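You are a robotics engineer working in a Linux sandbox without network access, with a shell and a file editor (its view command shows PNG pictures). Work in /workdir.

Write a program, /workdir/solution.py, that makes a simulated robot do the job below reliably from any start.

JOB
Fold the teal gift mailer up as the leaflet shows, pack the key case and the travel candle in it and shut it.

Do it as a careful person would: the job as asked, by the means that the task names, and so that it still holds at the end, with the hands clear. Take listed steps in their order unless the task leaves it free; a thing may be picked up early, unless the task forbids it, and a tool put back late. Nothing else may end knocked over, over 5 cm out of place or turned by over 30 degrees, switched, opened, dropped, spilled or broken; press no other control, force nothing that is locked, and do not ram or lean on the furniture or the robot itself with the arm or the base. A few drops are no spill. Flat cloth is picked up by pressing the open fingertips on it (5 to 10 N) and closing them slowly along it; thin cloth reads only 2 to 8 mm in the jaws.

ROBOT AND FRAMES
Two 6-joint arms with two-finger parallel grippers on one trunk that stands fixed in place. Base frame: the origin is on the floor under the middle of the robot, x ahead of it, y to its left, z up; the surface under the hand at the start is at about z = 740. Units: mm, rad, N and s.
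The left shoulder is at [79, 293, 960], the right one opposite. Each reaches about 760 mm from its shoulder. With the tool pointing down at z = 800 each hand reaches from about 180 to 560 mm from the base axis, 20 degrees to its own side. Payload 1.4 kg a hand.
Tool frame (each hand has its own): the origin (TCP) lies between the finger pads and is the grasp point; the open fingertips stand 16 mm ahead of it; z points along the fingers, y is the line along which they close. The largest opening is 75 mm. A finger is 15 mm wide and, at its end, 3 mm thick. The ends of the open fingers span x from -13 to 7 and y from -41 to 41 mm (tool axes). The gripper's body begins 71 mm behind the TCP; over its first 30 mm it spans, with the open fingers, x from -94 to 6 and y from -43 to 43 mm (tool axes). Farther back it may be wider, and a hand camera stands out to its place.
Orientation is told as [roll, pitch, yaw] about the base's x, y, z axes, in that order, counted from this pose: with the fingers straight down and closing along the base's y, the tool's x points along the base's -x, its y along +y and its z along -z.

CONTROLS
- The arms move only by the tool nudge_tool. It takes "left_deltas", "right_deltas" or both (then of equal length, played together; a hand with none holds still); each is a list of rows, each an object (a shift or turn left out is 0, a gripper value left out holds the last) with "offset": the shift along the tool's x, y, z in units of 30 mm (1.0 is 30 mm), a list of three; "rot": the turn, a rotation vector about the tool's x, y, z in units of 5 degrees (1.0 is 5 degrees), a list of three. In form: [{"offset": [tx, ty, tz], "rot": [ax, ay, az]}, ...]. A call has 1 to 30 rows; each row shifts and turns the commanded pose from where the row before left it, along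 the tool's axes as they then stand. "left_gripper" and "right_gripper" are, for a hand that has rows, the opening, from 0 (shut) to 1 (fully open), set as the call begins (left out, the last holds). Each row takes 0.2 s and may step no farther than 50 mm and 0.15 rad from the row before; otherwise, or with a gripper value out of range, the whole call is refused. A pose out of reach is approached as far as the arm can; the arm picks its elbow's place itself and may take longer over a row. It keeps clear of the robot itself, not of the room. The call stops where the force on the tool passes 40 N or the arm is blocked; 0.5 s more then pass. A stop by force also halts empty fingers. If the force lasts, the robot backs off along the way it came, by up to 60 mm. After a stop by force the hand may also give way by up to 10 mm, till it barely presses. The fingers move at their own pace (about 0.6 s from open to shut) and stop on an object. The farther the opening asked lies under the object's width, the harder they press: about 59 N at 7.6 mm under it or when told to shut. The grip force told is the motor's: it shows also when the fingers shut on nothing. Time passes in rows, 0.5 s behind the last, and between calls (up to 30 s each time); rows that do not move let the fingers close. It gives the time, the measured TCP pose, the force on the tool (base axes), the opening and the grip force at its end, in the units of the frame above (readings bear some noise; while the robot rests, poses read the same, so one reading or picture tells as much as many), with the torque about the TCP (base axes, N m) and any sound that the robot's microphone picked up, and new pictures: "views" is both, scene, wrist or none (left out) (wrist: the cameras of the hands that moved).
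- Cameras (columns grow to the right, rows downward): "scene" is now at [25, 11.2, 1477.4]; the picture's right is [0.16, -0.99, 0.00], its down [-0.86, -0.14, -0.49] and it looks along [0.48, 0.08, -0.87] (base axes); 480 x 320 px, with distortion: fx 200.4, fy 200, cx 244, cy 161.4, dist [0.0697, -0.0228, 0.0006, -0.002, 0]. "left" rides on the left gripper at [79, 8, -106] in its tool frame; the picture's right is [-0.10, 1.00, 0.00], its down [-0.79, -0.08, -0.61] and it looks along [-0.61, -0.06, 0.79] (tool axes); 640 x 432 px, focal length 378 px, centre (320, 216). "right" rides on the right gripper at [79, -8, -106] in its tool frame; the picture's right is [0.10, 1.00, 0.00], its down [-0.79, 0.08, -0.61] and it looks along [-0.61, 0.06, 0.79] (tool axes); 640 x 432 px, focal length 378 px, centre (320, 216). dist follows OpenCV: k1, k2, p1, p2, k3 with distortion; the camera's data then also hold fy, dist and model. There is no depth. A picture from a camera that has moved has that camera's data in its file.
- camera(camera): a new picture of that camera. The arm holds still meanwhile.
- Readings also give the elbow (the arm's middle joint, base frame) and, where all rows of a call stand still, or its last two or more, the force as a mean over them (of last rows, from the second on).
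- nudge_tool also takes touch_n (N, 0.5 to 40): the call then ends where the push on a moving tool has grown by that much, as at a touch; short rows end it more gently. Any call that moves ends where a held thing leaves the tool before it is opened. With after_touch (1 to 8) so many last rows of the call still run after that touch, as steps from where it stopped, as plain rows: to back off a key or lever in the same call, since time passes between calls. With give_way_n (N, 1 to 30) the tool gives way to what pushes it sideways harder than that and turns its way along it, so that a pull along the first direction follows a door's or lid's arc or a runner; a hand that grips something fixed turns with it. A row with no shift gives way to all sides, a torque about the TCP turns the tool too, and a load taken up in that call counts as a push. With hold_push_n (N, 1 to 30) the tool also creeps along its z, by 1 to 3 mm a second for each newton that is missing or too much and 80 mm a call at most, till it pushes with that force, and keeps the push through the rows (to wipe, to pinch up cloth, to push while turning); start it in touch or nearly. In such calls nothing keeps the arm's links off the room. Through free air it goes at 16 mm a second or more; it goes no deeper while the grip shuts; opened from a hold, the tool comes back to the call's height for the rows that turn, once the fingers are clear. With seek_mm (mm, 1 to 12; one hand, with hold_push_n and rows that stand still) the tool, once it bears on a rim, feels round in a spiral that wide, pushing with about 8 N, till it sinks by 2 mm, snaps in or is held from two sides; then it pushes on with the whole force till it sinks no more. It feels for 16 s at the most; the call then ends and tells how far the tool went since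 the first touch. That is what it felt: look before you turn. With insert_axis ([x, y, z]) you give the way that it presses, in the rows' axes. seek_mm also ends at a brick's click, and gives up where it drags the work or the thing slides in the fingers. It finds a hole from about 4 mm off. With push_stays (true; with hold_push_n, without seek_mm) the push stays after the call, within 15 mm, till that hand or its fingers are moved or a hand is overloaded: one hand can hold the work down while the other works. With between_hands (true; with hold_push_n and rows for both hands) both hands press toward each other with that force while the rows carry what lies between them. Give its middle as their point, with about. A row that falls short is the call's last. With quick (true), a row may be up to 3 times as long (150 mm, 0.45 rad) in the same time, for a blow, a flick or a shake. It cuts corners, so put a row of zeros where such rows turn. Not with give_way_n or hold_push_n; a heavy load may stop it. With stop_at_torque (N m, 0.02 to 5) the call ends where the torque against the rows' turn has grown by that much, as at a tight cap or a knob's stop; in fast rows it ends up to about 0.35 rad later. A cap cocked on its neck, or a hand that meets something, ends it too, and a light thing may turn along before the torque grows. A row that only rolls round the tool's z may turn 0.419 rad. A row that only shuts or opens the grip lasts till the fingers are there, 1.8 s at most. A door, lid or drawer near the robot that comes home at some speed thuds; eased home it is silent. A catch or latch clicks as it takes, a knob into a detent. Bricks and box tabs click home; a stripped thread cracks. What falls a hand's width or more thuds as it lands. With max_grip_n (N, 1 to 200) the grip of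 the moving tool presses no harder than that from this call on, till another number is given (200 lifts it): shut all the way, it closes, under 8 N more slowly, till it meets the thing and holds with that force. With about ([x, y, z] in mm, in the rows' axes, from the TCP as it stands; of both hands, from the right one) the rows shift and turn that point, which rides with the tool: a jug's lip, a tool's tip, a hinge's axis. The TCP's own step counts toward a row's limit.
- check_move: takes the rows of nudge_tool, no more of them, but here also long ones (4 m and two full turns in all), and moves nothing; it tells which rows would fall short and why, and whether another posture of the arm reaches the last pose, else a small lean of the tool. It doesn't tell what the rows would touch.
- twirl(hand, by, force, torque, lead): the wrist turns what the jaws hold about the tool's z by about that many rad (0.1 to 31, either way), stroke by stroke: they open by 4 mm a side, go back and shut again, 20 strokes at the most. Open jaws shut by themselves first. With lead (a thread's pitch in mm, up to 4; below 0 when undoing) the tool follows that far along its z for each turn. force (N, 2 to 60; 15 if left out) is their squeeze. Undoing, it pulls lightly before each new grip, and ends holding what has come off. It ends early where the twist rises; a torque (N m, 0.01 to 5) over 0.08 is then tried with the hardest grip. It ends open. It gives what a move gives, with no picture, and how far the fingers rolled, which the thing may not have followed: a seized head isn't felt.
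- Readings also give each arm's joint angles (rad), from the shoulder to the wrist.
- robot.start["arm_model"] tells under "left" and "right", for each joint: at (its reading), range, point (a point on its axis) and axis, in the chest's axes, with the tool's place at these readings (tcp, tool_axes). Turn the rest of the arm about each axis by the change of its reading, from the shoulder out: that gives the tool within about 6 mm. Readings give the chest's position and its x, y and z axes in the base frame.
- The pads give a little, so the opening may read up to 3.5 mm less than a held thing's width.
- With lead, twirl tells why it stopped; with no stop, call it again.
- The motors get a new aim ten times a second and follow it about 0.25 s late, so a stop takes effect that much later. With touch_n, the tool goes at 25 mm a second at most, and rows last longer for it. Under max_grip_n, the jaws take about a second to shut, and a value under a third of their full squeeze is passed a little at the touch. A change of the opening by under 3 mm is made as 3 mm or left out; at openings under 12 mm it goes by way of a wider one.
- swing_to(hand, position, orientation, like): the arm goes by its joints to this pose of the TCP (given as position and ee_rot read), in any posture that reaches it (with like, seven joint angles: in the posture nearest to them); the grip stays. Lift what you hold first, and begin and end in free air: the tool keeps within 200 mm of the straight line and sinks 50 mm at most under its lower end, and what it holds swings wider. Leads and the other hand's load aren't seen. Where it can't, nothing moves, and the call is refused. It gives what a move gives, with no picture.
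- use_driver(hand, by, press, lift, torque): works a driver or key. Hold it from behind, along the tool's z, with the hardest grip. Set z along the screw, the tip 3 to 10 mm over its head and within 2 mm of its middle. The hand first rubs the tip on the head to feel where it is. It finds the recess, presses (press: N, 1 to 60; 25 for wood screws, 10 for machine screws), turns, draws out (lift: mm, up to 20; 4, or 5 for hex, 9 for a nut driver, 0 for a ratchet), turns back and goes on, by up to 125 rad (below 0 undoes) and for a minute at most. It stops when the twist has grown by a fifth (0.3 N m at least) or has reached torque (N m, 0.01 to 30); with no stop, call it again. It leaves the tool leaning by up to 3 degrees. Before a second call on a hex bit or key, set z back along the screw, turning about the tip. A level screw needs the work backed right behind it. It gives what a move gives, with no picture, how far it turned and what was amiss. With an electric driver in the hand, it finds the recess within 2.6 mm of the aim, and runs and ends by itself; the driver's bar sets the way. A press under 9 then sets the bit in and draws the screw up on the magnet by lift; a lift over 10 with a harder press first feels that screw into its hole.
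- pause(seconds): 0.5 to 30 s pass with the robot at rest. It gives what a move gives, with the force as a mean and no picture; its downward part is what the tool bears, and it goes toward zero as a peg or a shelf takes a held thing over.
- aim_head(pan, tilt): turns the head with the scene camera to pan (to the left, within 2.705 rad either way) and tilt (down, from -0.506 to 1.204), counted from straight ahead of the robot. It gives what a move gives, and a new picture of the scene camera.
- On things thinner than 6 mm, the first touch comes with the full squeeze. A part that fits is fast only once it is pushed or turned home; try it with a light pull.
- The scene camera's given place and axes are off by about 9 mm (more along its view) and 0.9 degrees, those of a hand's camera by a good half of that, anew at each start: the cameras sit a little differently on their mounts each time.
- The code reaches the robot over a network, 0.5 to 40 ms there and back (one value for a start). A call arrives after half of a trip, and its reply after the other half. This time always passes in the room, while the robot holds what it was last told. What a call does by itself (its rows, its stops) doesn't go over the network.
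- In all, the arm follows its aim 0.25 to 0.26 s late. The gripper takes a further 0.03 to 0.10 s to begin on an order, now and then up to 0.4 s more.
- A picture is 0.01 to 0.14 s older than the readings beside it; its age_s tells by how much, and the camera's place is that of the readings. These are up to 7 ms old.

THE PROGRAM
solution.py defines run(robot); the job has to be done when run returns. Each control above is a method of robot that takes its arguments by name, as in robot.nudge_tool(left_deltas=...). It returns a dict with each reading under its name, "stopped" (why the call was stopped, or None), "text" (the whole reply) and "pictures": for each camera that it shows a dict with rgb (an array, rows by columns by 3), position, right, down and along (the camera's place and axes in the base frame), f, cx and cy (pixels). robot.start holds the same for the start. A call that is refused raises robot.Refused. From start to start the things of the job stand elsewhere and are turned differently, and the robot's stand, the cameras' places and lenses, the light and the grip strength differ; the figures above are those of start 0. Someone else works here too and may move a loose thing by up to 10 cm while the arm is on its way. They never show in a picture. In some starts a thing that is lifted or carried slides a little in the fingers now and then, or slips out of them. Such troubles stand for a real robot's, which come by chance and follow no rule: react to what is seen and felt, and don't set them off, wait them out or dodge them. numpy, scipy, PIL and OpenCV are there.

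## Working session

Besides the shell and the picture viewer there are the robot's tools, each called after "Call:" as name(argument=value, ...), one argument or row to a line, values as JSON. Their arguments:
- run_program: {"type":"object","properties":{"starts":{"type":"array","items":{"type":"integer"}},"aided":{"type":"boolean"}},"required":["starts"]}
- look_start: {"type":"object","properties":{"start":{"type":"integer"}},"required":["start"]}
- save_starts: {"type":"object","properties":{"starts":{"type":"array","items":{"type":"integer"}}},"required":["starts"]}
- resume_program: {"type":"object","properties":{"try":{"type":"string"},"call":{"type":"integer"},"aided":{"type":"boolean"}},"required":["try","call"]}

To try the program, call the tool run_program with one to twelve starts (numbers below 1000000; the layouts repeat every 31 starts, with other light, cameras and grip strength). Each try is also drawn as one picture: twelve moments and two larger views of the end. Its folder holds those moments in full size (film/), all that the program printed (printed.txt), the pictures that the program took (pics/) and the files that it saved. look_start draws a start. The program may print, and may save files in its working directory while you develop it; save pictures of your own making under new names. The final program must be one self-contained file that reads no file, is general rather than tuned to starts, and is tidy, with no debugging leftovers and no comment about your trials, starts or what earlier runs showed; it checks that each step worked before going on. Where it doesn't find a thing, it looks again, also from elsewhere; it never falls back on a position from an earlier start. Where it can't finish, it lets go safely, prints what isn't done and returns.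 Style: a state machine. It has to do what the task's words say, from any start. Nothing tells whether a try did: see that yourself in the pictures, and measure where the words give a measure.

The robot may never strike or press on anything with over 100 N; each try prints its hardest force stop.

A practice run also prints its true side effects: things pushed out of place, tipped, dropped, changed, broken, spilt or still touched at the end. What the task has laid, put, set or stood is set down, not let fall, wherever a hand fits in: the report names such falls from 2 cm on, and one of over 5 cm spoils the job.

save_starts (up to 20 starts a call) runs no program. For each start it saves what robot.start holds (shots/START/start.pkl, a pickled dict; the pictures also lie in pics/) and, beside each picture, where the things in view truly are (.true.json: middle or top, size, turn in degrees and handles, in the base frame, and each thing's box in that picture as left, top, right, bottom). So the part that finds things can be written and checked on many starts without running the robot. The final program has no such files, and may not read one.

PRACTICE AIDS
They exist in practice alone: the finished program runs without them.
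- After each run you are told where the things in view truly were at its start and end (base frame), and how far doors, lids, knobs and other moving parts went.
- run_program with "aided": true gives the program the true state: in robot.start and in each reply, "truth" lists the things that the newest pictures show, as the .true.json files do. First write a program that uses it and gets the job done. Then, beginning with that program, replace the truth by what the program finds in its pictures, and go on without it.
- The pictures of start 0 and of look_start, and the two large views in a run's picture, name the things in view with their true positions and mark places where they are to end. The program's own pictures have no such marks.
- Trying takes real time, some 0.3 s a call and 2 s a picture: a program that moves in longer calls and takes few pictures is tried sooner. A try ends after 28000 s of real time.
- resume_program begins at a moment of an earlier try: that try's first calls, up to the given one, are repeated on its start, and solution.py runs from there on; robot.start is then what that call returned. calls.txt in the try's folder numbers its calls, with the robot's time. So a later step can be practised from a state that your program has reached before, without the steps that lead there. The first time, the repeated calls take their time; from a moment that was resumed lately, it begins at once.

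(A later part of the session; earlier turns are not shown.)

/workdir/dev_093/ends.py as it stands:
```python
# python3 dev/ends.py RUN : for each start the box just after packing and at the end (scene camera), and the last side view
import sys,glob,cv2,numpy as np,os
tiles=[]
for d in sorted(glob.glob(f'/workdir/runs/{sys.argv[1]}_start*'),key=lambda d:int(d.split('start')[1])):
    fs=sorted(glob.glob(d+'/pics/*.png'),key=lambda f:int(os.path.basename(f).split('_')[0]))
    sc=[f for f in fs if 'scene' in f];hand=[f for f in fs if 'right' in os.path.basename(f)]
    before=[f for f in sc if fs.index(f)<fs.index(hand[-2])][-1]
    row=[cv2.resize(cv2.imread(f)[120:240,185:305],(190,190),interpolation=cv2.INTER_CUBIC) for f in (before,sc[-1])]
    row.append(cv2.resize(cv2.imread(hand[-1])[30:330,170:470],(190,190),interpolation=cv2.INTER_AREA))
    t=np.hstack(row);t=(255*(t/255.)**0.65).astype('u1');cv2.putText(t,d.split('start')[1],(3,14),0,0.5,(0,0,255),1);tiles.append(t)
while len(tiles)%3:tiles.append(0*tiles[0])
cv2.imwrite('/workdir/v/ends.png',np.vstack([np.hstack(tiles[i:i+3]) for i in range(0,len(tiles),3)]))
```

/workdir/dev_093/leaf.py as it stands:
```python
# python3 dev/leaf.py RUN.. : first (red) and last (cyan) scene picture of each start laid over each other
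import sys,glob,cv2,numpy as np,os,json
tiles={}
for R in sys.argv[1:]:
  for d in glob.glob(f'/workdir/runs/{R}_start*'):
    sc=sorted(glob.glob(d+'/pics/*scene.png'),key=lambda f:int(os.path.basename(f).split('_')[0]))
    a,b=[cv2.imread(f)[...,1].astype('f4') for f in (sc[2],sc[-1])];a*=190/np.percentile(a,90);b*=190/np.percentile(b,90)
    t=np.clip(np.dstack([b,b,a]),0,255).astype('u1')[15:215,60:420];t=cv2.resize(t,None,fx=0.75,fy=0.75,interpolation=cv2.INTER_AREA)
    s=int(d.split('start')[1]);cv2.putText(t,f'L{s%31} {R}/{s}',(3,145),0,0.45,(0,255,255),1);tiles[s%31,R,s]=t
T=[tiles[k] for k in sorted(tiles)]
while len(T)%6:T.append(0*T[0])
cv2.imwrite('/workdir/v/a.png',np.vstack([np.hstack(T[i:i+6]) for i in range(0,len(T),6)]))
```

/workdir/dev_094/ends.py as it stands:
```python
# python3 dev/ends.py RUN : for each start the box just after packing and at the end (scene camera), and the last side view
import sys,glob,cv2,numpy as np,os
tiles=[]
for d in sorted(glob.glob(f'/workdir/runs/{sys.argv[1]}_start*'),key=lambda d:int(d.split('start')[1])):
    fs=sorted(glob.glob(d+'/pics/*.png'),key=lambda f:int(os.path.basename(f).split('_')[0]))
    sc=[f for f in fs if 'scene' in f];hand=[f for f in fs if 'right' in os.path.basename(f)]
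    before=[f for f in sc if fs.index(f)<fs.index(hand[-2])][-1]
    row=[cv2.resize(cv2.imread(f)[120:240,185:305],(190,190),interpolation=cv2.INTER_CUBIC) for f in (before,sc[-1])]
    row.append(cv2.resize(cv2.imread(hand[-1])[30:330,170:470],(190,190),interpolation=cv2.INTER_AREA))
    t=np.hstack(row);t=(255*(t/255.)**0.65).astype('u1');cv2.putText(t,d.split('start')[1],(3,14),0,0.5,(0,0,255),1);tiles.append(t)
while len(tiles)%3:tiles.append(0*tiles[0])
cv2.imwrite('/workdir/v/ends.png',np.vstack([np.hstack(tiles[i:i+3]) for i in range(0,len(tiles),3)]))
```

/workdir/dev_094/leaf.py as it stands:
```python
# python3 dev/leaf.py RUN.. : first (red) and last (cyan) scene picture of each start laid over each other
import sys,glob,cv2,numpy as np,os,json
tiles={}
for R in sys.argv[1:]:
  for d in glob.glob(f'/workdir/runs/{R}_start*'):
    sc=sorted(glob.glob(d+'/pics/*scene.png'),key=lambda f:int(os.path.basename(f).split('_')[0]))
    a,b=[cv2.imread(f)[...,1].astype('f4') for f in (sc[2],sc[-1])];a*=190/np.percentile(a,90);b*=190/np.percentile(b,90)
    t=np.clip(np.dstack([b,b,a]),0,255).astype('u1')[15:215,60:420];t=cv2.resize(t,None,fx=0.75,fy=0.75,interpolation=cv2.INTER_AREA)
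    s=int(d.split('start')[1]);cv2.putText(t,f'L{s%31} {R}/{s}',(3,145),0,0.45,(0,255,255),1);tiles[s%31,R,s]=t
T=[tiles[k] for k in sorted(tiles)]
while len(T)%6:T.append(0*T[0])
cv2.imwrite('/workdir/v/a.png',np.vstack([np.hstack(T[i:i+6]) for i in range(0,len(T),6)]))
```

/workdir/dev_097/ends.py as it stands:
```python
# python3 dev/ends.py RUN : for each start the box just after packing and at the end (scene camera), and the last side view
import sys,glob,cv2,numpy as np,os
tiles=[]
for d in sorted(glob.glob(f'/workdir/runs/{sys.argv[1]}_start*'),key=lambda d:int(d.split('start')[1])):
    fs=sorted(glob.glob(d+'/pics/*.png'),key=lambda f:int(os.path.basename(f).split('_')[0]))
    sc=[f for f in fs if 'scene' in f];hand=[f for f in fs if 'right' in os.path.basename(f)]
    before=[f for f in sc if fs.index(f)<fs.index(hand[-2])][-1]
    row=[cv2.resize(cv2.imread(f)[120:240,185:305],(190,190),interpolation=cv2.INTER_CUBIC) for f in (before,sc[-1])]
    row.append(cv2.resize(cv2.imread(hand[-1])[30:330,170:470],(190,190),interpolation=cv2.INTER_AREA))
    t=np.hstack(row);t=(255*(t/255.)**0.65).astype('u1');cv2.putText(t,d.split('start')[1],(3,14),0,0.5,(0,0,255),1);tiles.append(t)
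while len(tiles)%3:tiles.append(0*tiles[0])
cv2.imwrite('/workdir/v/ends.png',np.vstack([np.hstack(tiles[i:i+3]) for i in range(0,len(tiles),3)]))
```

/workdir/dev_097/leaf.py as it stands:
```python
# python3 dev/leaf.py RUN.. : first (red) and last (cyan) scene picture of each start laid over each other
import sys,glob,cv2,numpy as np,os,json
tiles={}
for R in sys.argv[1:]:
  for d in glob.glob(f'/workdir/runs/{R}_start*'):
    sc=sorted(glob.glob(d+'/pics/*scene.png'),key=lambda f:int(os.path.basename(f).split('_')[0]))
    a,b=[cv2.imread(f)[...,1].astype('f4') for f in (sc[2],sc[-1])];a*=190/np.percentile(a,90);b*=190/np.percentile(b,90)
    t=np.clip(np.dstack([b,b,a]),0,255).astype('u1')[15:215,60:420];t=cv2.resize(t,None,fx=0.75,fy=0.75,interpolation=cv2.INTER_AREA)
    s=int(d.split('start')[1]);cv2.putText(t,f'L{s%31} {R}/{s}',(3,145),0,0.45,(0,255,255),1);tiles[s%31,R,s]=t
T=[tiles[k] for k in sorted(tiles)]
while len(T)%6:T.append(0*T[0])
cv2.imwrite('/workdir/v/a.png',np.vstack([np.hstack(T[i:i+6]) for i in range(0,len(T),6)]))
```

View /workdir/v/ends.png

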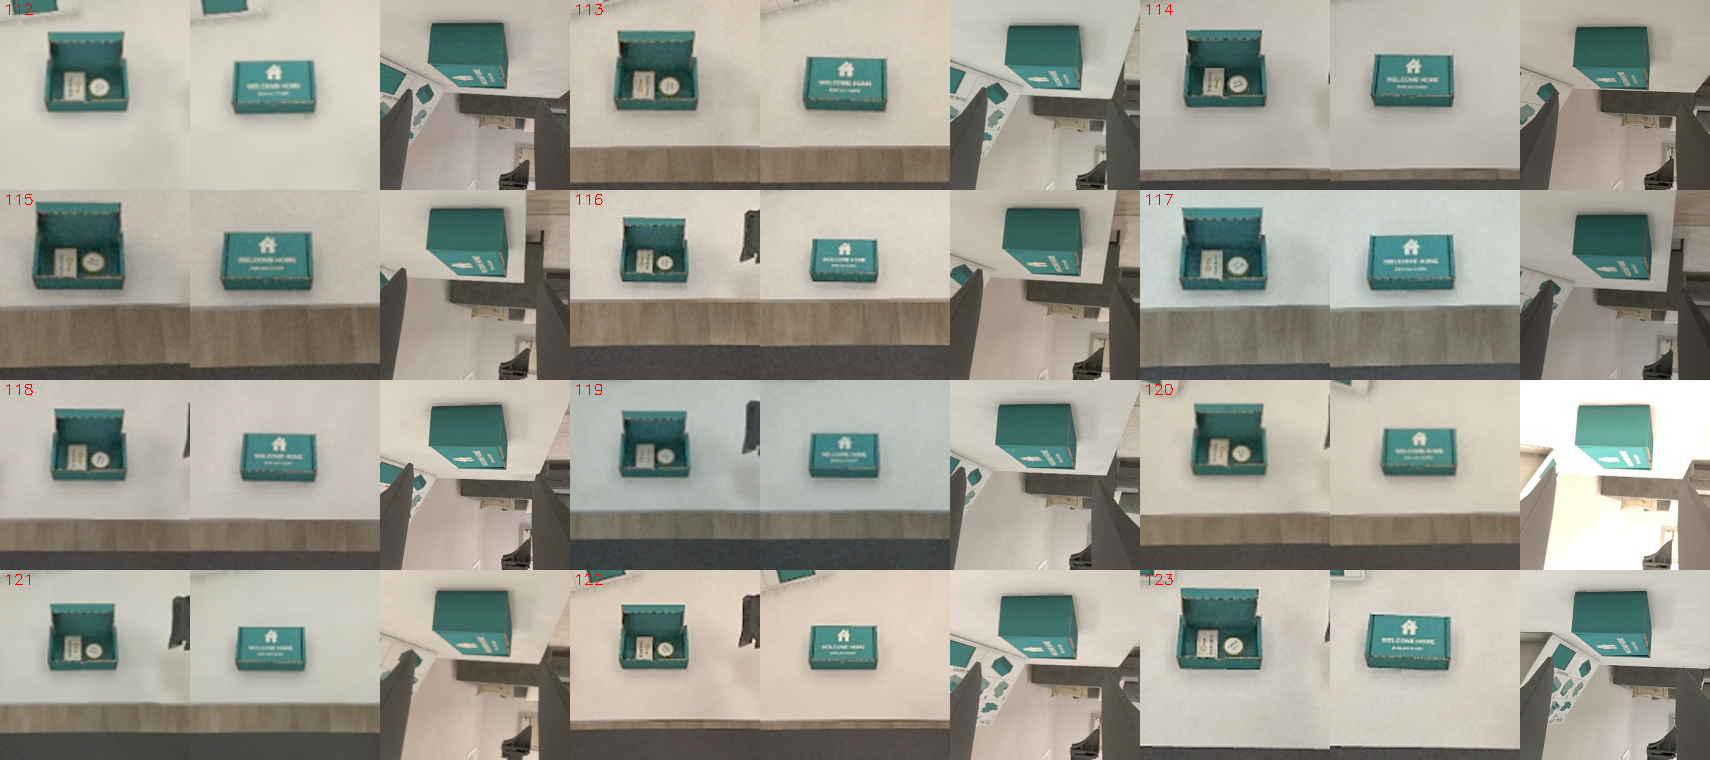

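View /workdir/v/a.png

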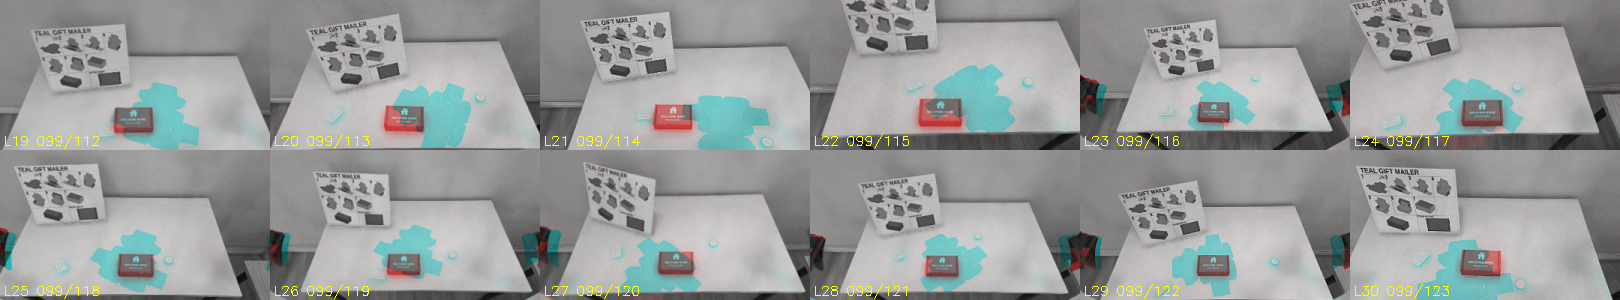

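Call:
run_program(
  starts=[124,125,126,127,128,129,130,131,132,133,134,135],
)

```text
start 124: the program ran to its end; ended at 697 s after 365 calls; force stops 0; side effects: none; picture: runs/100_start124/film.png
truly, at the start (base frame, mm): teal gift mailer middle [477.0, 52.0, 741.0], turned 150.0 degrees; key case middle [432.0, 386.0, 748.0], turned -79.0 degrees; teal gift mailer inside top [475.0, 48.0, 743.0], turned 150.0 degrees; travel candle middle [519.0, -294.0, 749.0], turned 9.0 degrees; teal gift mailer right lid wing middle [312.0, -39.0, 741.0], turned to 0.0 degrees (shut 90.0, open 0.0); teal gift mailer lid middle [398.0, -88.0, 741.0], turned to -0.0 degrees (shut 90.0, open 0.0); teal gift mailer tuck flap middle [360.0, -153.0, 741.0], turned to -0.0 degrees (shut 90.0, open 0.0); teal gift mailer right back ear middle [345.0, 36.0, 741.0], turned to 0.0 degrees (shut 90.0, open 0.0); teal gift mailer back wall middle [437.0, -19.0, 741.0], turned to -0.0 degrees (shut 90.0, open 0.0); teal gift mailer right front ear middle [423.0, 174.0, 741.0], turned to -0.0 degrees (shut 90.0, open 0.0); teal gift mailer right inner wall middle [318.0, 142.0, 741.0], turned to -0.0 degrees (shut 90.0, open 0.0); teal gift mailer right wall top middle [346.0, 127.0, 741.0], turned to -0.0 degrees (shut 90.0, open 0.0); teal gift mailer right outer wall middle [375.0, 110.0, 741.0], turned to -0.0 degrees (shut 90.0, open 0.0); teal gift mailer left lid wing middle [483.0, -136.0, 741.0], turned to 0.0 degrees (shut 90.0, open 0.0); teal gift mailer left back ear middle [531.0, -70.0, 741.0], turned to 0.0 degrees (shut 90.0, open 0.0); teal gift mailer front wall middle [517.0, 122.0, 741.0], turned to 0.0 degrees (shut 90.0, open 0.0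)
truly, at the end (base frame, mm): teal gift mailer middle [409.0, 20.0, 741.0], turned -91.0 degrees; key case middle [409.0, 48.0, 751.0], turned -1.0 degrees; teal gift mailer left wall top middle [410.0, 105.0, 800.0], turned to 93.6 degrees (shut 90.0, open 0.0)
truly, parts that move: teal gift mailer right lid wing turns from 90 (shut) to 0 (open) degrees: 0 at the start, -0.8 to 170.7 on the way, 95.4 at the end; teal gift mailer lid turns from 90 (shut) to 0 (open) degrees: -0 at the start, -7.9 to 91.4 on the way, 91.4 at the end; teal gift mailer tuck flap turns from 90 (shut) to 0 (open) degrees: -0 at the start, -0 to 129.2 on the way, 88.2 at the end; teal gift mailer right back ear turns from 90 (shut) to 0 (open) degrees: 0 at the start, -3.7 to 149.3 on the way, 89.4 at the end; teal gift mailer back wall turns from 90 (shut) to 0 (open) degrees: -0 at the start, -0 to 137.2 on the way, 91.3 at the end; teal gift mailer right front ear turns from 90 (shut) to 0 (open) degrees: -0 at the start, -7.7 to 152.4 on the way, 89.4 at the end; teal gift mailer right inner wall turns from 90 (shut) to 0 (open) degrees: -0 at the start, -0 to 109.3 on the way, 85.6 at the end; teal gift mailer right wall top turns from 90 (shut) to 0 (open) degrees: -0 at the start, -0 to 99.3 on the way, 93.7 at the end
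The mailer is folded, packed and shut.

start 125: the program ran to its end; ended at 742 s after 411 calls; force stops 0; side effects: none; picture: runs/100_start125/film.png
truly, at the start (base frame, mm): teal gift mailer middle [414.0, -82.0, 741.0], turned 76.0 degrees; key case middle [224.0, 152.0, 748.0], turned -25.0 degrees; teal gift mailer inside top [410.0, -81.0, 743.0], turned 76.0 degrees; travel candle middle [228.0, -239.0, 749.0], turned -43.0 degrees; teal gift mailer right lid wing middle [282.0, 52.0, 741.0], turned to 0.0 degrees (shut 90.0, open 0.0); teal gift mailer right back ear middle [363.0, 41.0, 741.0], turned to 0.0 degrees (shut 90.0, open 0.0); teal gift mailer lid middle [258.0, -43.0, 741.0], turned to -0.0 degrees (shut 90.0, open 0.0); teal gift mailer tuck flap middle [185.0, -25.0, 741.0], turned to -0.0 degrees (shut 90.0, open 0.0); teal gift mailer back wall middle [335.0, -63.0, 741.0], turned to -0.0 degrees (shut 90.0, open 0.0); teal gift mailer left back ear middle [310.0, -167.0, 741.0], turned to 0.0 degrees (shut 90.0, open 0.0); teal gift mailer right outer wall middle [443.0, 32.0, 741.0], turned to -0.0 degrees (shut 90.0, open 0.0); teal gift mailer left lid wing middle [234.0, -139.0, 741.0], turned to 0.0 degrees (shut 90.0, open 0.0); teal gift mailer right wall top middle [451.0, 64.0, 741.0], turned to -0.0 degrees (shut 90.0, open 0.0); teal gift mailer right inner wall middle [458.0, 95.0, 741.0], turned to -0.0 degrees (shut 90.0, open 0.0); teal gift mailer left outer wall middle [385.0, -197.0, 741.0], turned to -0.0 degrees (shut 90.0, open 0.0); teal gift mailer left wall top middle [377.0, -229.0, 741.0], turned to -0.0 degrees (shut 90.0, open 0.0)
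truly, at the end (base frame, mm): key case middle [400.0, 50.0, 751.0], turned 1.0 degrees; teal gift mailer left wall top middle [398.0, 107.0, 800.0], turned to 92.6 degrees (shut 90.0, open 0.0)
truly, parts that move: teal gift mailer right lid wing turns from 90 (shut) to 0 (open) degrees: 0 at the start, -0.7 to 172 on the way, 96.3 at the end; teal gift mailer right back ear turns from 90 (shut) to 0 (open) degrees: 0 at the start, -4.7 to 146.5 on the way, 89.4 at the end; teal gift mailer lid turns from 90 (shut) to 0 (open) degrees: -0 at the start, -6.6 to 91.4 on the way, 91.4 at the end; teal gift mailer tuck flap turns from 90 (shut) to 0 (open) degrees: -0 at the start, -0 to 135.7 on the way, 88.2 at the end; teal gift mailer back wall turns from 90 (shut) to 0 (open) degrees: -0 at the start, -0 to 137.8 on the way, 91.3 at the end; teal gift mailer left back ear turns from 90 (shut) to 0 (open) degrees: 0 at the start, -1.1 to 146.5 on the way, 89.5 at the end; teal gift mailer right outer wall turns from 90 (shut) to 0 (open) degrees: -0 at the start, -0 to 90.5 on the way, 89.5 at the end; teal gift mailer left lid wing turns from 90 (shut) to 0 (open) degrees: 0 at the start, -0.2 to 168 on the way, 93.9 at the end
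The mailer is folded, packed and shut.

start 126: the program ran to its end; ended at 706 s after 364 calls; force stops 0; side effects: none; picture: runs/100_start126/film.png
truly, at the start (base frame, mm): teal gift mailer middle [344.0, 55.0, 741.0], turned -110.0 degrees; key case middle [373.0, 431.0, 748.0], turned 99.0 degrees; teal gift mailer inside top [348.0, 54.0, 743.0], turned -110.0 degrees; travel candle middle [273.0, -262.0, 749.0], turned -85.0 degrees; teal gift mailer left front ear middle [307.0, 184.0, 741.0], turned to -0.0 degrees (shut 90.0, open 0.0); teal gift mailer left wall top middle [397.0, 197.0, 741.0], turned to -0.0 degrees (shut 90.0, open 0.0); teal gift mailer left outer wall middle [385.0, 166.0, 741.0], turned to -0.0 degrees (shut 90.0, open 0.0); teal gift mailer left inner wall middle [408.0, 227.0, 741.0], turned to -0.0 degrees (shut 90.0, open 0.0); teal gift mailer front wall middle [269.0, 83.0, 741.0], turned to 0.0 degrees (shut 90.0, open 0.0); teal gift mailer left back ear middle [456.0, 129.0, 741.0], turned to 0.0 degrees (shut 90.0, open 0.0); teal gift mailer right wall top middle [292.0, -86.0, 741.0], turned to -0.0 degrees (shut 90.0, open 0.0); teal gift mailer right outer wall middle [304.0, -55.0, 741.0], turned to -0.0 degrees (shut 90.0, open 0.0); teal gift mailer right inner wall middle [281.0, -116.0, 741.0], turned to -0.0 degrees (shut 90.0, open 0.0); teal gift mailer right front ear middle [233.0, -18.0, 741.0], turned to -0.0 degrees (shut 90.0, open 0.0); teal gift mailer right back ear middle [382.0, -73.0, 741.0], turned to 0.0 degrees (shut 90.0, open 0.0); teal gift mailer back wall middle [421.0, 27.0, 741.0], turned to -0.0 degrees (shut 90.0, open 0.0)
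truly, at the end (base frame, mm): key case middle [413.0, 50.0, 751.0], turned -1.0 degrees; mailer leaflet middle [694.0, 384.0, 873.0], turned -89.0 degrees; teal gift mailer left wall top middle [413.0, 108.0, 800.0], turned to 93.4 degrees (shut 90.0, open 0.0)
truly, parts that move: teal gift mailer left front ear turns from 90 (shut) to 0 (open) degrees: -0 at the start, -11.6 to 152 on the way, 89.4 at the end; teal gift mailer left wall top turns from 90 (shut) to 0 (open) degrees: -0 at the start, -0 to 98.9 on the way, 93.4 at the end; teal gift mailer left outer wall turns from 90 (shut) to 0 (open) degrees: -0 at the start, -0 to 90.5 on the way, 89.5 at the end; teal gift mailer left inner wall turns from 90 (shut) to 0 (open) degrees: -0 at the start, -0 to 107.8 on the way, 85.9 at the end; teal gift mailer front wall turns from 90 (shut) to 0 (open) degrees: 0 at the start, 0 to 140.4 on the way, 89.2 at the end; teal gift mailer left back ear turns from 90 (shut) to 0 (open) degrees: 0 at the start, -1.2 to 142.8 on the way, 89.5 at the end; teal gift mailer right wall top turns from 90 (shut) to 0 (open) degrees: -0 at the start, -0 to 99.2 on the way, 92.4 at the end; teal gift mailer right outer wall turns from 90 (shut) to 0 (open) degrees: -0 at the start, -0 to 90.4 on the way, 89.5 at the end
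The mailer is folded, packed and shut.

start 127: the program ran to its end; ended at 708 s after 376 calls; force stops 0; side effects: none; picture: runs/100_start127/film.png
truly, at the start (base frame, mm): teal gift mailer middle [376.0, -16.0, 741.0], turned -82.0 degrees; key case middle [475.0, 291.0, 748.0], turned -176.0 degrees; teal gift mailer inside top [380.0, -15.0, 743.0], turned -82.0 degrees; travel candle middle [473.0, -322.0, 749.0], turned -135.0 degrees; teal gift mailer left outer wall middle [359.0, 101.0, 741.0], turned to -0.0 degrees (shut 90.0, open 0.0); teal gift mailer left front ear middle [282.0, 79.0, 741.0], turned to -0.0 degrees (shut 90.0, open 0.0); teal gift mailer left wall top middle [354.0, 133.0, 741.0], turned to -0.0 degrees (shut 90.0, open 0.0); teal gift mailer left inner wall middle [349.0, 165.0, 741.0], turned to -0.0 degrees (shut 90.0, open 0.0); teal gift mailer left back ear middle [439.0, 102.0, 741.0], turned to 0.0 degrees (shut 90.0, open 0.0); teal gift mailer front wall middle [296.0, -28.0, 741.0], turned to 0.0 degrees (shut 90.0, open 0.0); teal gift mailer right front ear middle [313.0, -134.0, 741.0], turned to -0.0 degrees (shut 90.0, open 0.0); teal gift mailer right outer wall middle [393.0, -133.0, 741.0], turned to -0.0 degrees (shut 90.0, open 0.0); teal gift mailer right wall top middle [398.0, -165.0, 741.0], turned to -0.0 degrees (shut 90.0, open 0.0); teal gift mailer back wall middle [456.0, -4.0, 741.0], turned to -0.0 degrees (shut 90.0, open 0.0); teal gift mailer right inner wall middle [402.0, -197.0, 741.0], turned to -0.0 degrees (shut 90.0, open 0.0); teal gift mailer left lid wing middle [520.0, 105.0, 741.0], turned to 0.0 degrees (shut 90.0, open 0.0)
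truly, at the end (base frame, mm): key case middle [406.0, 48.0, 751.0], turned 180.0 degrees
truly, parts that move: teal gift mailer left outer wall turns from 90 (shut) to 0 (open) degrees: -0 at the start, -0 to 90.4 on the way, 89.5 at the end; teal gift mailer left front ear turns from 90 (shut) to 0 (open) degrees: -0 at the start, -11.8 to 153.9 on the way, 89.7 at the end; teal gift mailer left wall top turns from 90 (shut) to 0 (open) degrees: -0 at the start, -0.1 to 98.3 on the way, 93.1 at the end; teal gift mailer left inner wall turns from 90 (shut) to 0 (open) degrees: -0 at the start, -0 to 109.1 on the way, 86.2 at the end; teal gift mailer left back ear turns from 90 (shut) to 0 (open) degrees: 0 at the start, -4.4 to 143.4 on the way, 89.5 at the end; teal gift mailer front wall turns from 90 (shut) to 0 (open) degrees: 0 at the start, 0 to 140.5 on the way, 89.2 at the end; teal gift mailer right front ear turns from 90 (shut) to 0 (open) degrees: -0 at the start, -11.8 to 152.2 on the way, 89.4 at the end; teal gift mailer right outer wall turns from 90 (shut) to 0 (open) degrees: -0 at the start, -0 to 90.4 on the way, 89.5 at the end
The mailer is folded, packed and shut.

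start 128: the program ran to its end; ended at 774 s after 432 calls; force stops 0; side effects: none; picture: runs/100_start128/film.png
truly, at the start (base frame, mm): teal gift mailer middle [466.0, -114.0, 741.0], turned -114.0 degrees; key case middle [356.0, 83.0, 748.0], turned 35.0 degrees; teal gift mailer inside top [470.0, -116.0, 743.0], turned -114.0 degrees; travel candle middle [307.0, -342.0, 749.0], turned -115.0 degrees; teal gift mailer right front ear middle [350.0, -180.0, 741.0], turned to -0.0 degrees (shut 90.0, open 0.0); teal gift mailer right inner wall middle [392.0, -281.0, 741.0], turned to -0.0 degrees (shut 90.0, open 0.0); teal gift mailer right wall top middle [405.0, -252.0, 741.0], turned to -0.0 degrees (shut 90.0, open 0.0); teal gift mailer right outer wall middle [418.0, -222.0, 741.0], turned to -0.0 degrees (shut 90.0, open 0.0); teal gift mailer right back ear middle [495.0, -245.0, 741.0], turned to 0.0 degrees (shut 90.0, open 0.0); teal gift mailer front wall middle [392.0, -81.0, 741.0], turned to 0.0 degrees (shut 90.0, open 0.0); teal gift mailer back wall middle [540.0, -147.0, 741.0], turned to -0.0 degrees (shut 90.0, open 0.0); teal gift mailer right lid wing middle [573.0, -269.0, 741.0], turned to 0.0 degrees (shut 90.0, open 0.0); mailer leaflet middle [720.0, 240.0, 873.0], turned -76.0 degrees; teal gift mailer left front ear middle [437.0, 16.0, 741.0], turned to -0.0 degrees (shut 90.0, open 0.0); teal gift mailer lid middle [613.0, -179.0, 741.0], turned to -0.0 degrees (shut 90.0, open 0.0); teal gift mailer left outer wall middle [514.0, -6.0, 741.0], turned to -0.0 degrees (shut 90.0, open 0.0)
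truly, at the end (base frame, mm): key case middle [380.0, 47.0, 751.0], turned -8.0 degrees; teal gift mailer left wall top middle [387.0, 101.0, 800.0], turned to 93.3 degrees (shut 90.0, open 0.0)
truly, parts that move: teal gift mailer right front ear turns from 90 (shut) to 0 (open) degrees: -0 at the start, -11.9 to 153.1 on the way, 89.4 at the end; teal gift mailer right inner wall turns from 90 (shut) to 0 (open) degrees: -0 at the start, -0 to 108.3 on the way, 85.3 at the end; teal gift mailer right wall top turns from 90 (shut) to 0 (open) degrees: -0 at the start, -0 to 99.5 on the way, 93.9 at the end; teal gift mailer right outer wall turns from 90 (shut) to 0 (open) degrees: -0 at the start, -0.1 to 90.5 on the way, 89.5 at the end; teal gift mailer right back ear turns from 90 (shut) to 0 (open) degrees: 0 at the start, -4.5 to 142.7 on the way, 89.4 at the end; teal gift mailer front wall turns from 90 (shut) to 0 (open) degrees: 0 at the start, 0 to 140.5 on the way, 89.1 at the end; teal gift mailer back wall turns from 90 (shut) to 0 (open) degrees: -0 at the start, -0 to 137.7 on the way, 91.3 at the end; teal gift mailer right lid wing turns from 90 (shut) to 0 (open) degrees: 0 at the start, -1 to 172 on the way, 96.6 at the end
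packing the candle and the key case: the travel candle is no longer there
packing the candle and the key case: stopped in row 6 (right hand): the held thing left the tool; the commanded pose is now the measured one
The mailer is folded, packed and shut.

start 129: the program ran to its end; ended at 749 s after 403 calls; force stops 0; side effects: none; picture: runs/100_start129/film.png
truly, at the start (base frame, mm): teal gift mailer middle [488.0, -92.0, 741.0], turned 20.0 degrees; key case middle [609.0, 182.0, 748.0], turned -150.0 degrees; teal gift mailer inside top [486.0, -88.0, 743.0], turned 20.0 degrees; travel candle middle [504.0, -325.0, 749.0], turned 161.0 degrees; teal gift mailer tuck flap middle [408.0, 130.0, 741.0], turned to -0.0 degrees (shut 90.0, open 0.0)
truly, at the end (base frame, mm): key case middle [388.0, 52.0, 751.0], turned 178.0 degrees; teal gift mailer left wall top middle [393.0, 107.0, 800.0], turned to 93.6 degrees (shut 90.0, open 0.0)
truly, parts that move: teal gift mailer tuck flap turns from 90 (shut) to 0 (open) degrees: -0 at the start, -0 to 126.3 on the way, 88.2 at the end; teal gift mailer left front ear turns from 90 (shut) to 0 (open) degrees: -0 at the start, -18.8 to 156.8 on the way, 89.4 at the end; teal gift mailer left inner wall turns from 90 (shut) to 0 (open) degrees: -0 at the start, -0 to 108 on the way, 85.7 at the end; teal gift mailer left wall top turns from 90 (shut) to 0 (open) degrees: -0 at the start, -0 to 98.9 on the way, 93.6 at the end; teal gift mailer left outer wall turns from 90 (shut) to 0 (open) degrees: -0 at the start, -0 to 90.4 on the way, 89.5 at the end; teal gift mailer front wall turns from 90 (shut) to 0 (open) degrees: 0 at the start, 0 to 143.1 on the way, 89.2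 at the end; teal gift mailer left back ear turns from 90 (shut) to 0 (open) degrees: 0 at the start, -1.2 to 147.6 on the way, 89.5 at the end; teal gift mailer lid turns from 90 (shut) to 0 (open) degrees: -0 at the start, -7 to 91.4 on the way, 91.3 at the end
The mailer is folded, packed and shut.

start 130: the program ran to its end; ended at 705 s after 370 calls; force stops 0; side effects: none; picture: runs/100_start130/film.png
truly, at the start (base frame, mm): teal gift mailer middle [460.0, 110.0, 741.0], turned -117.0 degrees; key case middle [345.0, 346.0, 748.0], turned 177.0 degrees; teal gift mailer inside top [464.0, 108.0, 743.0], turned -117.0 degrees; travel candle middle [593.0, -232.0, 749.0], turned -9.0 degrees; teal gift mailer front wall middle [389.0, 147.0, 741.0], turned to 0.0 degrees (shut 90.0, open 0.0); teal gift mailer left front ear middle [439.0, 242.0, 741.0], turned to -0.0 degrees (shut 90.0, open 0.0); teal gift mailer right front ear middle [340.0, 51.0, 741.0], turned to -0.0 degrees (shut 90.0, open 0.0); teal gift mailer left outer wall middle [514.0, 215.0, 741.0], turned to -0.0 degrees (shut 90.0, open 0.0); teal gift mailer left wall top middle [529.0, 244.0, 741.0], turned to -0.0 degrees (shut 90.0, open 0.0); teal gift mailer left inner wall middle [544.0, 272.0, 741.0], turned to -0.0 degrees (shut 90.0, open 0.0); teal gift mailer right outer wall middle [406.0, 5.0, 741.0], turned to -0.0 degrees (shut 90.0, open 0.0); teal gift mailer back wall middle [532.0, 73.0, 741.0], turned to -0.0 degrees (shut 90.0, open 0.0); teal gift mailer right wall top middle [391.0, -24.0, 741.0], turned to -0.0 degrees (shut 90.0, open 0.0); teal gift mailer left back ear middle [580.0, 169.0, 741.0], turned to 0.0 degrees (shut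 90.0, open 0.0); teal gift mailer right inner wall middle [376.0, -53.0, 741.0], turned to -0.0 degrees (shut 90.0, open 0.0); teal gift mailer right back ear middle [482.0, -22.0, 741.0], turned to 0.0 degrees (shut 90.0, open 0.0)
truly, at the end (base frame, mm): key case middle [399.0, 44.0, 751.0], turned 180.0 degrees; teal gift mailer left wall top middle [396.0, 103.0, 800.0], turned to 93.2 degrees (shut 90.0, open 0.0)
truly, parts that move: teal gift mailer front wall turns from 90 (shut) to 0 (open) degrees: 0 at the start, 0 to 142.2 on the way, 89.2 at the end; teal gift mailer left front ear turns from 90 (shut) to 0 (open) degrees: -0 at the start, -16.1 to 154.2 on the way, 89.4 at the end; teal gift mailer right front ear turns from 90 (shut) to 0 (open) degrees: -0 at the start, -16.1 to 154.5 on the way, 89.4 at the end; teal gift mailer left outer wall turns from 90 (shut) to 0 (open) degrees: -0 at the start, -0 to 90.4 on the way, 89.5 at the end; teal gift mailer left wall top turns from 90 (shut) to 0 (open) degrees: -0 at the start, -0 to 99.1 on the way, 93.2 at the end; teal gift mailer left inner wall turns from 90 (shut) to 0 (open) degrees: -0 at the start, -0 to 107.6 on the way, 86.1 at the end; teal gift mailer right outer wall turns from 90 (shut) to 0 (open) degrees: -0 at the start, -0.1 to 90.4 on the way, 89.5 at the end; teal gift mailer back wall turns from 90 (shut) to 0 (open) degrees: -0 at the start, -0 to 138.1 on the way, 91.3 at the end
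The mailer is folded, packed and shut.

start 131: the program ran to its end; ended at 698 s after 370 calls; force stops 0; side effects: none; picture: runs/100_start131/film.png
truly, at the start (base frame, mm): teal gift mailer middle [544.0, -1.0, 741.0], turned 107.0 degrees; key case middle [541.0, 363.0, 748.0], turned -64.0 degrees; teal gift mailer inside top [540.0, -2.0, 743.0], turned 107.0 degrees; travel candle middle [458.0, -224.0, 749.0], turned 131.0 degrees; teal gift mailer left lid wing middle [419.0, -142.0, 741.0], turned to 0.0 degrees (shut 90.0, open 0.0); teal gift mailer right inner wall middle [490.0, 174.0, 741.0], turned to -0.0 degrees (shut 90.0, open 0.0)
truly, at the end (base frame, mm): teal gift mailer middle [408.0, 20.0, 741.0], turned -90.0 degrees; key case middle [399.0, 47.0, 751.0], turned 0.0 degrees; teal gift mailer left wall top middle [409.0, 105.0, 800.0], turned to 93.6 degrees (shut 90.0, open 0.0)
truly, parts that move: teal gift mailer left lid wing turns from 90 (shut) to 0 (open) degrees: 0 at the start, -1.1 to 172 on the way, 96.3 at the end; teal gift mailer right inner wall turns from 90 (shut) to 0 (open) degrees: -0 at the start, -0 to 107.7 on the way, 85.8 at the end; teal gift mailer right wall top turns from 90 (shut) to 0 (open) degrees: -0 at the start, -0 to 99.2 on the way, 93.5 at the end; teal gift mailer left back ear turns from 90 (shut) to 0 (open) degrees: 0 at the start, -1.1 to 144.7 on the way, 89.5 at the end; teal gift mailer right outer wall turns from 90 (shut) to 0 (open) degrees: -0 at the start, -0 to 90.4 on the way, 89.5 at the end; teal gift mailer right back ear turns from 90 (shut) to 0 (open) degrees: 0 at the start, -4.3 to 139.3 on the way, 89.4 at the end; teal gift mailer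 tuck flap turns from 90 (shut) to 0 (open) degrees: -0 at the start, -0 to 123 on the way, 88.2 at the end; teal gift mailer left inner wall turns from 90 (shut) to 0 (open) degrees: -0 at the start, -0 to 108.9 on the way, 85.7 at the end
The mailer is folded, packed and shut.

start 132: the program ran to its end; ended at 746 s after 427 calls; force stops 0; side effects: none; picture: runs/100_start132/film.png
truly, at the start (base frame, mm): teal gift mailer middle [348.0, -123.0, 741.0], turned 126.0 degrees; key case middle [248.0, 161.0, 748.0], turned -124.0 degrees; teal gift mailer inside top [345.0, -126.0, 743.0], turned 126.0 degrees; travel candle middle [397.0, -487.0, 749.0], turned 107.0 degrees; teal gift mailer right wall top middle [260.0, -1.0, 741.0], turned to -0.0 degrees (shut 90.0, open 0.0); teal gift mailer right outer wall middle [279.0, -28.0, 741.0], turned to -0.0 degrees (shut 90.0, open 0.0); teal gift mailer right inner wall middle [241.0, 25.0, 741.0], turned to -0.0 degrees (shut 90.0, open 0.0); teal gift mailer right front ear middle [349.0, 10.0, 741.0], turned to -0.0 degrees (shut 90.0, open 0.0); teal gift mailer right back ear middle [221.0, -83.0, 741.0], turned to 0.0 degrees (shut 90.0, open 0.0); teal gift mailer front wall middle [413.0, -76.0, 741.0], turned to 0.0 degrees (shut 90.0, open 0.0); teal gift mailer back wall middle [282.0, -171.0, 741.0], turned to -0.0 degrees (shut 90.0, open 0.0); teal gift mailer right lid wing middle [160.0, -138.0, 741.0], turned to 0.0 degrees (shut 90.0, open 0.0); teal gift mailer lid middle [218.0, -217.0, 741.0], turned to -0.0 degrees (shut 90.0, open 0.0); teal gift mailer left front ear middle [475.0, -164.0, 741.0], turned to -0.0 degrees (shut 90.0, open 0.0); teal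 gift mailer left outer wall middle [417.0, -219.0, 741.0], turned to -0.0 degrees (shut 90.0, open 0.0); teal gift mailer left back ear middle [346.0, -257.0, 741.0], turned to 0.0 degrees (shut 90.0, open 0.0)
truly, at the end (base frame, mm): key case middle [407.0, 45.0, 751.0], turned 179.0 degrees
truly, parts that move: teal gift mailer right wall top turns from 90 (shut) to 0 (open) degrees: -0 at the start, -0.3 to 99.2 on the way, 93.9 at the end; teal gift mailer right outer wall turns from 90 (shut) to 0 (open) degrees: -0 at the start, -0 to 90.4 on the way, 89.5 at the end; teal gift mailer right inner wall turns from 90 (shut) to 0 (open) degrees: -0 at the start, -0 to 106 on the way, 85.4 at the end; teal gift mailer right front ear turns from 90 (shut) to 0 (open) degrees: -0 at the start, -9.7 to 152.4 on the way, 89.4 at the end; teal gift mailer right back ear turns from 90 (shut) to 0 (open) degrees: 0 at the start, -4.5 to 145.5 on the way, 89.4 at the end; teal gift mailer front wall turns from 90 (shut) to 0 (open) degrees: 0 at the start, 0 to 139.5 on the way, 89.2 at the end; teal gift mailer back wall turns from 90 (shut) to 0 (open) degrees: -0 at the start, -0 to 137.7 on the way, 91.3 at the end; teal gift mailer right lid wing turns from 90 (shut) to 0 (open) degrees: 0 at the start, 0 to 168.7 on the way, 94.6 at the end
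The mailer is folded, packed and shut.

start 133: the program ran to its end; ended at 734 s after 383 calls; force stops 0; side effects: none; picture: runs/100_start133/film.png
truly, at the start (base frame, mm): teal gift mailer middle [386.0, -30.0, 741.0], turned 12.0 degrees; key case middle [453.0, 357.0, 748.0], turned -55.0 degrees; teal gift mailer inside top [385.0, -26.0, 743.0], turned 12.0 degrees; travel candle middle [487.0, -233.0, 749.0], turned -130.0 degrees; teal gift mailer lid middle [354.0, 127.0, 741.0], turned to -0.0 degrees (shut 90.0, open 0.0); teal gift mailer left lid wing middle [257.0, 107.0, 741.0], turned to 0.0 degrees (shut 90.0, open 0.0); teal gift mailer back wall middle [370.0, 50.0, 741.0], turned to -0.0 degrees (shut 90.0, open 0.0); teal gift mailer tuck flap middle [338.0, 201.0, 741.0], turned to -0.0 degrees (shut 90.0, open 0.0); teal gift mailer left back ear middle [265.0, 26.0, 741.0], turned to 0.0 degrees (shut 90.0, open 0.0); teal gift mailer right lid wing middle [450.0, 147.0, 741.0], turned to 0.0 degrees (shut 90.0, open 0.0); teal gift mailer right back ear middle [475.0, 70.0, 741.0], turned to 0.0 degrees (shut 90.0, open 0.0); teal gift mailer left outer wall middle [271.0, -54.0, 741.0], turned to -0.0 degrees (shut 90.0, open 0.0); teal gift mailer left wall top middle [238.0, -61.0, 741.0], turned to -0.0 degrees (shut 90.0, open 0.0); teal gift mailer left inner wall middle [207.0, -67.0, 741.0], turned to -0.0 degrees (shut 90.0, open 0.0); teal gift mailer right outer wall middle [502.0, -6.0, 741.0], turned to -0.0 degrees (shut 90.0, open 0.0); teal gift mailer front wall middle [402.0, -109.0, 741.0], turned to 0.0 degrees (shut 90.0, open 0.0)
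truly, at the end (base frame, mm): key case middle [392.0, 53.0, 751.0], turned 0.0 degrees; teal gift mailer left wall top middle [390.0, 106.0, 800.0], turned to 92.4 degrees (shut 90.0, open 0.0)
truly, parts that move: teal gift mailer lid turns from 90 (shut) to 0 (open) degrees: -0 at the start, -6.7 to 91.4 on the way, 91.4 at the end; teal gift mailer left lid wing turns from 90 (shut) to 0 (open) degrees: 0 at the start, -0.4 to 168.9 on the way, 94.4 at the end; teal gift mailer back wall turns from 90 (shut) to 0 (open) degrees: -0 at the start, -0 to 137.5 on the way, 91.3 at the end; teal gift mailer tuck flap turns from 90 (shut) to 0 (open) degrees: -0 at the start, -0 to 128.4 on the way, 88.2 at the end; teal gift mailer left back ear turns from 90 (shut) to 0 (open) degrees: 0 at the start, -1.1 to 140.4 on the way, 89.5 at the end; teal gift mailer right lid wing turns from 90 (shut) to 0 (open) degrees: 0 at the start, -0.9 to 172 on the way, 96.1 at the end; teal gift mailer right back ear turns from 90 (shut) to 0 (open) degrees: 0 at the start, -4.1 to 142.4 on the way, 89.4 at the end; teal gift mailer left outer wall turns from 90 (shut) to 0 (open) degrees: -0 at the start, -0 to 90.4 on the way, 89.5 at the end
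The mailer is folded, packed and shut.

start 134: the program ran to its end; ended at 759 s after 393 calls; force stops 0; side effects: none; picture: runs/100_start134/film.png
truly, at the start (base frame, mm): teal gift mailer middle [403.0, -59.0, 741.0], turned 1.0 degrees; key case middle [526.0, 300.0, 748.0], turned 78.0 degrees; teal gift mailer inside top [403.0, -55.0, 743.0], turned 1.0 degrees; travel candle middle [443.0, -235.0, 749.0], turned 97.0 degrees; teal gift mailer left front ear middle [297.0, -140.0, 741.0], turned to -0.0 degrees (shut 90.0, open 0.0); teal gift mailer left outer wall middle [285.0, -61.0, 741.0], turned to -0.0 degrees (shut 90.0, open 0.0); teal gift mailer left lid wing middle [301.0, 100.0, 741.0], turned to 0.0 degrees (shut 90.0, open 0.0); teal gift mailer left wall top middle [252.0, -62.0, 741.0], turned to -0.0 degrees (shut 90.0, open 0.0); teal gift mailer front wall middle [404.0, -139.0, 741.0], turned to 0.0 degrees (shut 90.0, open 0.0); teal gift mailer left back ear middle [294.0, 19.0, 741.0], turned to 0.0 degrees (shut 90.0, open 0.0); teal gift mailer left inner wall middle [220.0, -62.0, 741.0], turned to -0.0 degrees (shut 90.0, open 0.0); teal gift mailer lid middle [400.0, 102.0, 741.0], turned to -0.0 degrees (shut 90.0, open 0.0); teal gift mailer tuck flap middle [398.0, 177.0, 741.0], turned to -0.0 degrees (shut 90.0, open 0.0); teal gift mailer back wall middle [401.0, 22.0, 741.0], turned to -0.0 degrees (shut 90.0, open 0.0); teal gift mailer right front ear middle [512.0, -136.0, 741.0], turned to -0.0 degrees (shut 90.0, open 0.0); teal gift mailer right outer wall middle [521.0, -57.0, 741.0], turned to -0.0 degrees (shut 90.0, open 0.0)
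truly, at the end (base frame, mm): key case middle [412.0, 49.0, 751.0], turned 1.0 degrees; teal gift mailer left wall top middle [406.0, 108.0, 800.0], turned to 92.9 degrees (shut 90.0, open 0.0)
truly, parts that move: teal gift mailer left front ear turns from 90 (shut) to 0 (open) degrees: -0 at the start, -11.4 to 152.6 on the way, 89.4 at the end; teal gift mailer left outer wall turns from 90 (shut) to 0 (open) degrees: -0 at the start, -0 to 90.5 on the way, 89.5 at the end; teal gift mailer left lid wing turns from 90 (shut) to 0 (open) degrees: 0 at the start, -0.8 to 170.5 on the way, 95.4 at the end; teal gift mailer left wall top turns from 90 (shut) to 0 (open) degrees: -0 at the start, -0.1 to 97.8 on the way, 92.9 at the end; teal gift mailer front wall turns from 90 (shut) to 0 (open) degrees: 0 at the start, 0 to 140.3 on the way, 89.2 at the end; teal gift mailer left back ear turns from 90 (shut) to 0 (open) degrees: 0 at the start, -1.1 to 147.2 on the way, 89.5 at the end; teal gift mailer left inner wall turns from 90 (shut) to 0 (open) degrees: -0 at the start, -0 to 106.8 on the way, 86.4 at the end; teal gift mailer lid turns from 90 (shut) to 0 (open) degrees: -0 at the start, -6.9 to 91.4 on the way, 91.4 at the end
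The mailer is folded, packed and shut.

start 135: the program ran to its end; ended at 729 s after 384 calls; force stops 0; side effects: none; picture: runs/100_start135/film.png
truly, at the start (base frame, mm): teal gift mailer middle [430.0, -62.0, 741.0], turned -91.0 degrees; key case middle [496.0, 262.0, 748.0], turned -178.0 degrees; teal gift mailer inside top [434.0, -62.0, 743.0], turned -91.0 degrees; travel candle middle [567.0, -264.0, 749.0], turned -3.0 degrees; teal gift mailer left inner wall middle [434.0, 121.0, 741.0], turned to -0.0 degrees (shut 90.0, open 0.0); teal gift mailer left wall top middle [433.0, 89.0, 741.0], turned to -0.0 degrees (shut 90.0, open 0.0); teal gift mailer left front ear middle [353.0, 48.0, 741.0], turned to -0.0 degrees (shut 90.0, open 0.0); teal gift mailer left outer wall middle [433.0, 56.0, 741.0], turned to -0.0 degrees (shut 90.0, open 0.0); teal gift mailer left back ear middle [512.0, 44.0, 741.0], turned to 0.0 degrees (shut 90.0, open 0.0); teal gift mailer front wall middle [349.0, -60.0, 741.0], turned to 0.0 degrees (shut 90.0, open 0.0); teal gift mailer left lid wing middle [593.0, 33.0, 741.0], turned to 0.0 degrees (shut 90.0, open 0.0); teal gift mailer back wall middle [511.0, -64.0, 741.0], turned to -0.0 degrees (shut 90.0, open 0.0); teal gift mailer right inner wall middle [425.0, -245.0, 741.0], turned to -0.0 degrees (shut 90.0, open 0.0); teal gift mailer lid middle [590.0, -66.0, 741.0], turned to -0.0 degrees (shut 90.0, open 0.0); teal gift mailer right front ear middle [348.0, -167.0, 741.0], turned to -0.0 degrees (shut 90.0, open 0.0); mailer leaflet middle [710.0, 316.0, 873.0], turned -85.0 degrees
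truly, at the end (base frame, mm): key case middle [402.0, 39.0, 751.0], turned 178.0 degrees
truly, parts that move: teal gift mailer left inner wall turns from 90 (shut) to 0 (open) degrees: -0 at the start, -0 to 107.8 on the way, 86.8 at the end; teal gift mailer left wall top turns from 90 (shut) to 0 (open) degrees: -0 at the start, -0 to 95.9 on the way, 92.5 at the end; teal gift mailer left front ear turns from 90 (shut) to 0 (open) degrees: -0 at the start, -10.3 to 149.9 on the way, 89.4 at the end; teal gift mailer left outer wall turns from 90 (shut) to 0 (open) degrees: -0 at the start, -0 to 90.4 on the way, 89.5 at the end; teal gift mailer left back ear turns from 90 (shut) to 0 (open) degrees: 0 at the start, -1.1 to 139.6 on the way, 89.5 at the end; teal gift mailer front wall turns from 90 (shut) to 0 (open) degrees: 0 at the start, 0 to 139.8 on the way, 89.2 at the end; teal gift mailer left lid wing turns from 90 (shut) to 0 (open) degrees: 0 at the start, -0.9 to 169 on the way, 94.2 at the end; teal gift mailer back wall turns from 90 (shut) to 0 (open) degrees: -0 at the start, -0 to 138.1 on the way, 91.3 at the end
The mailer is folded, packed and shut.
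```

```bash
cd /workdir; python3 dev/ends.py 100; python3 dev/leaf.py 100
```

```text
(no output)
```

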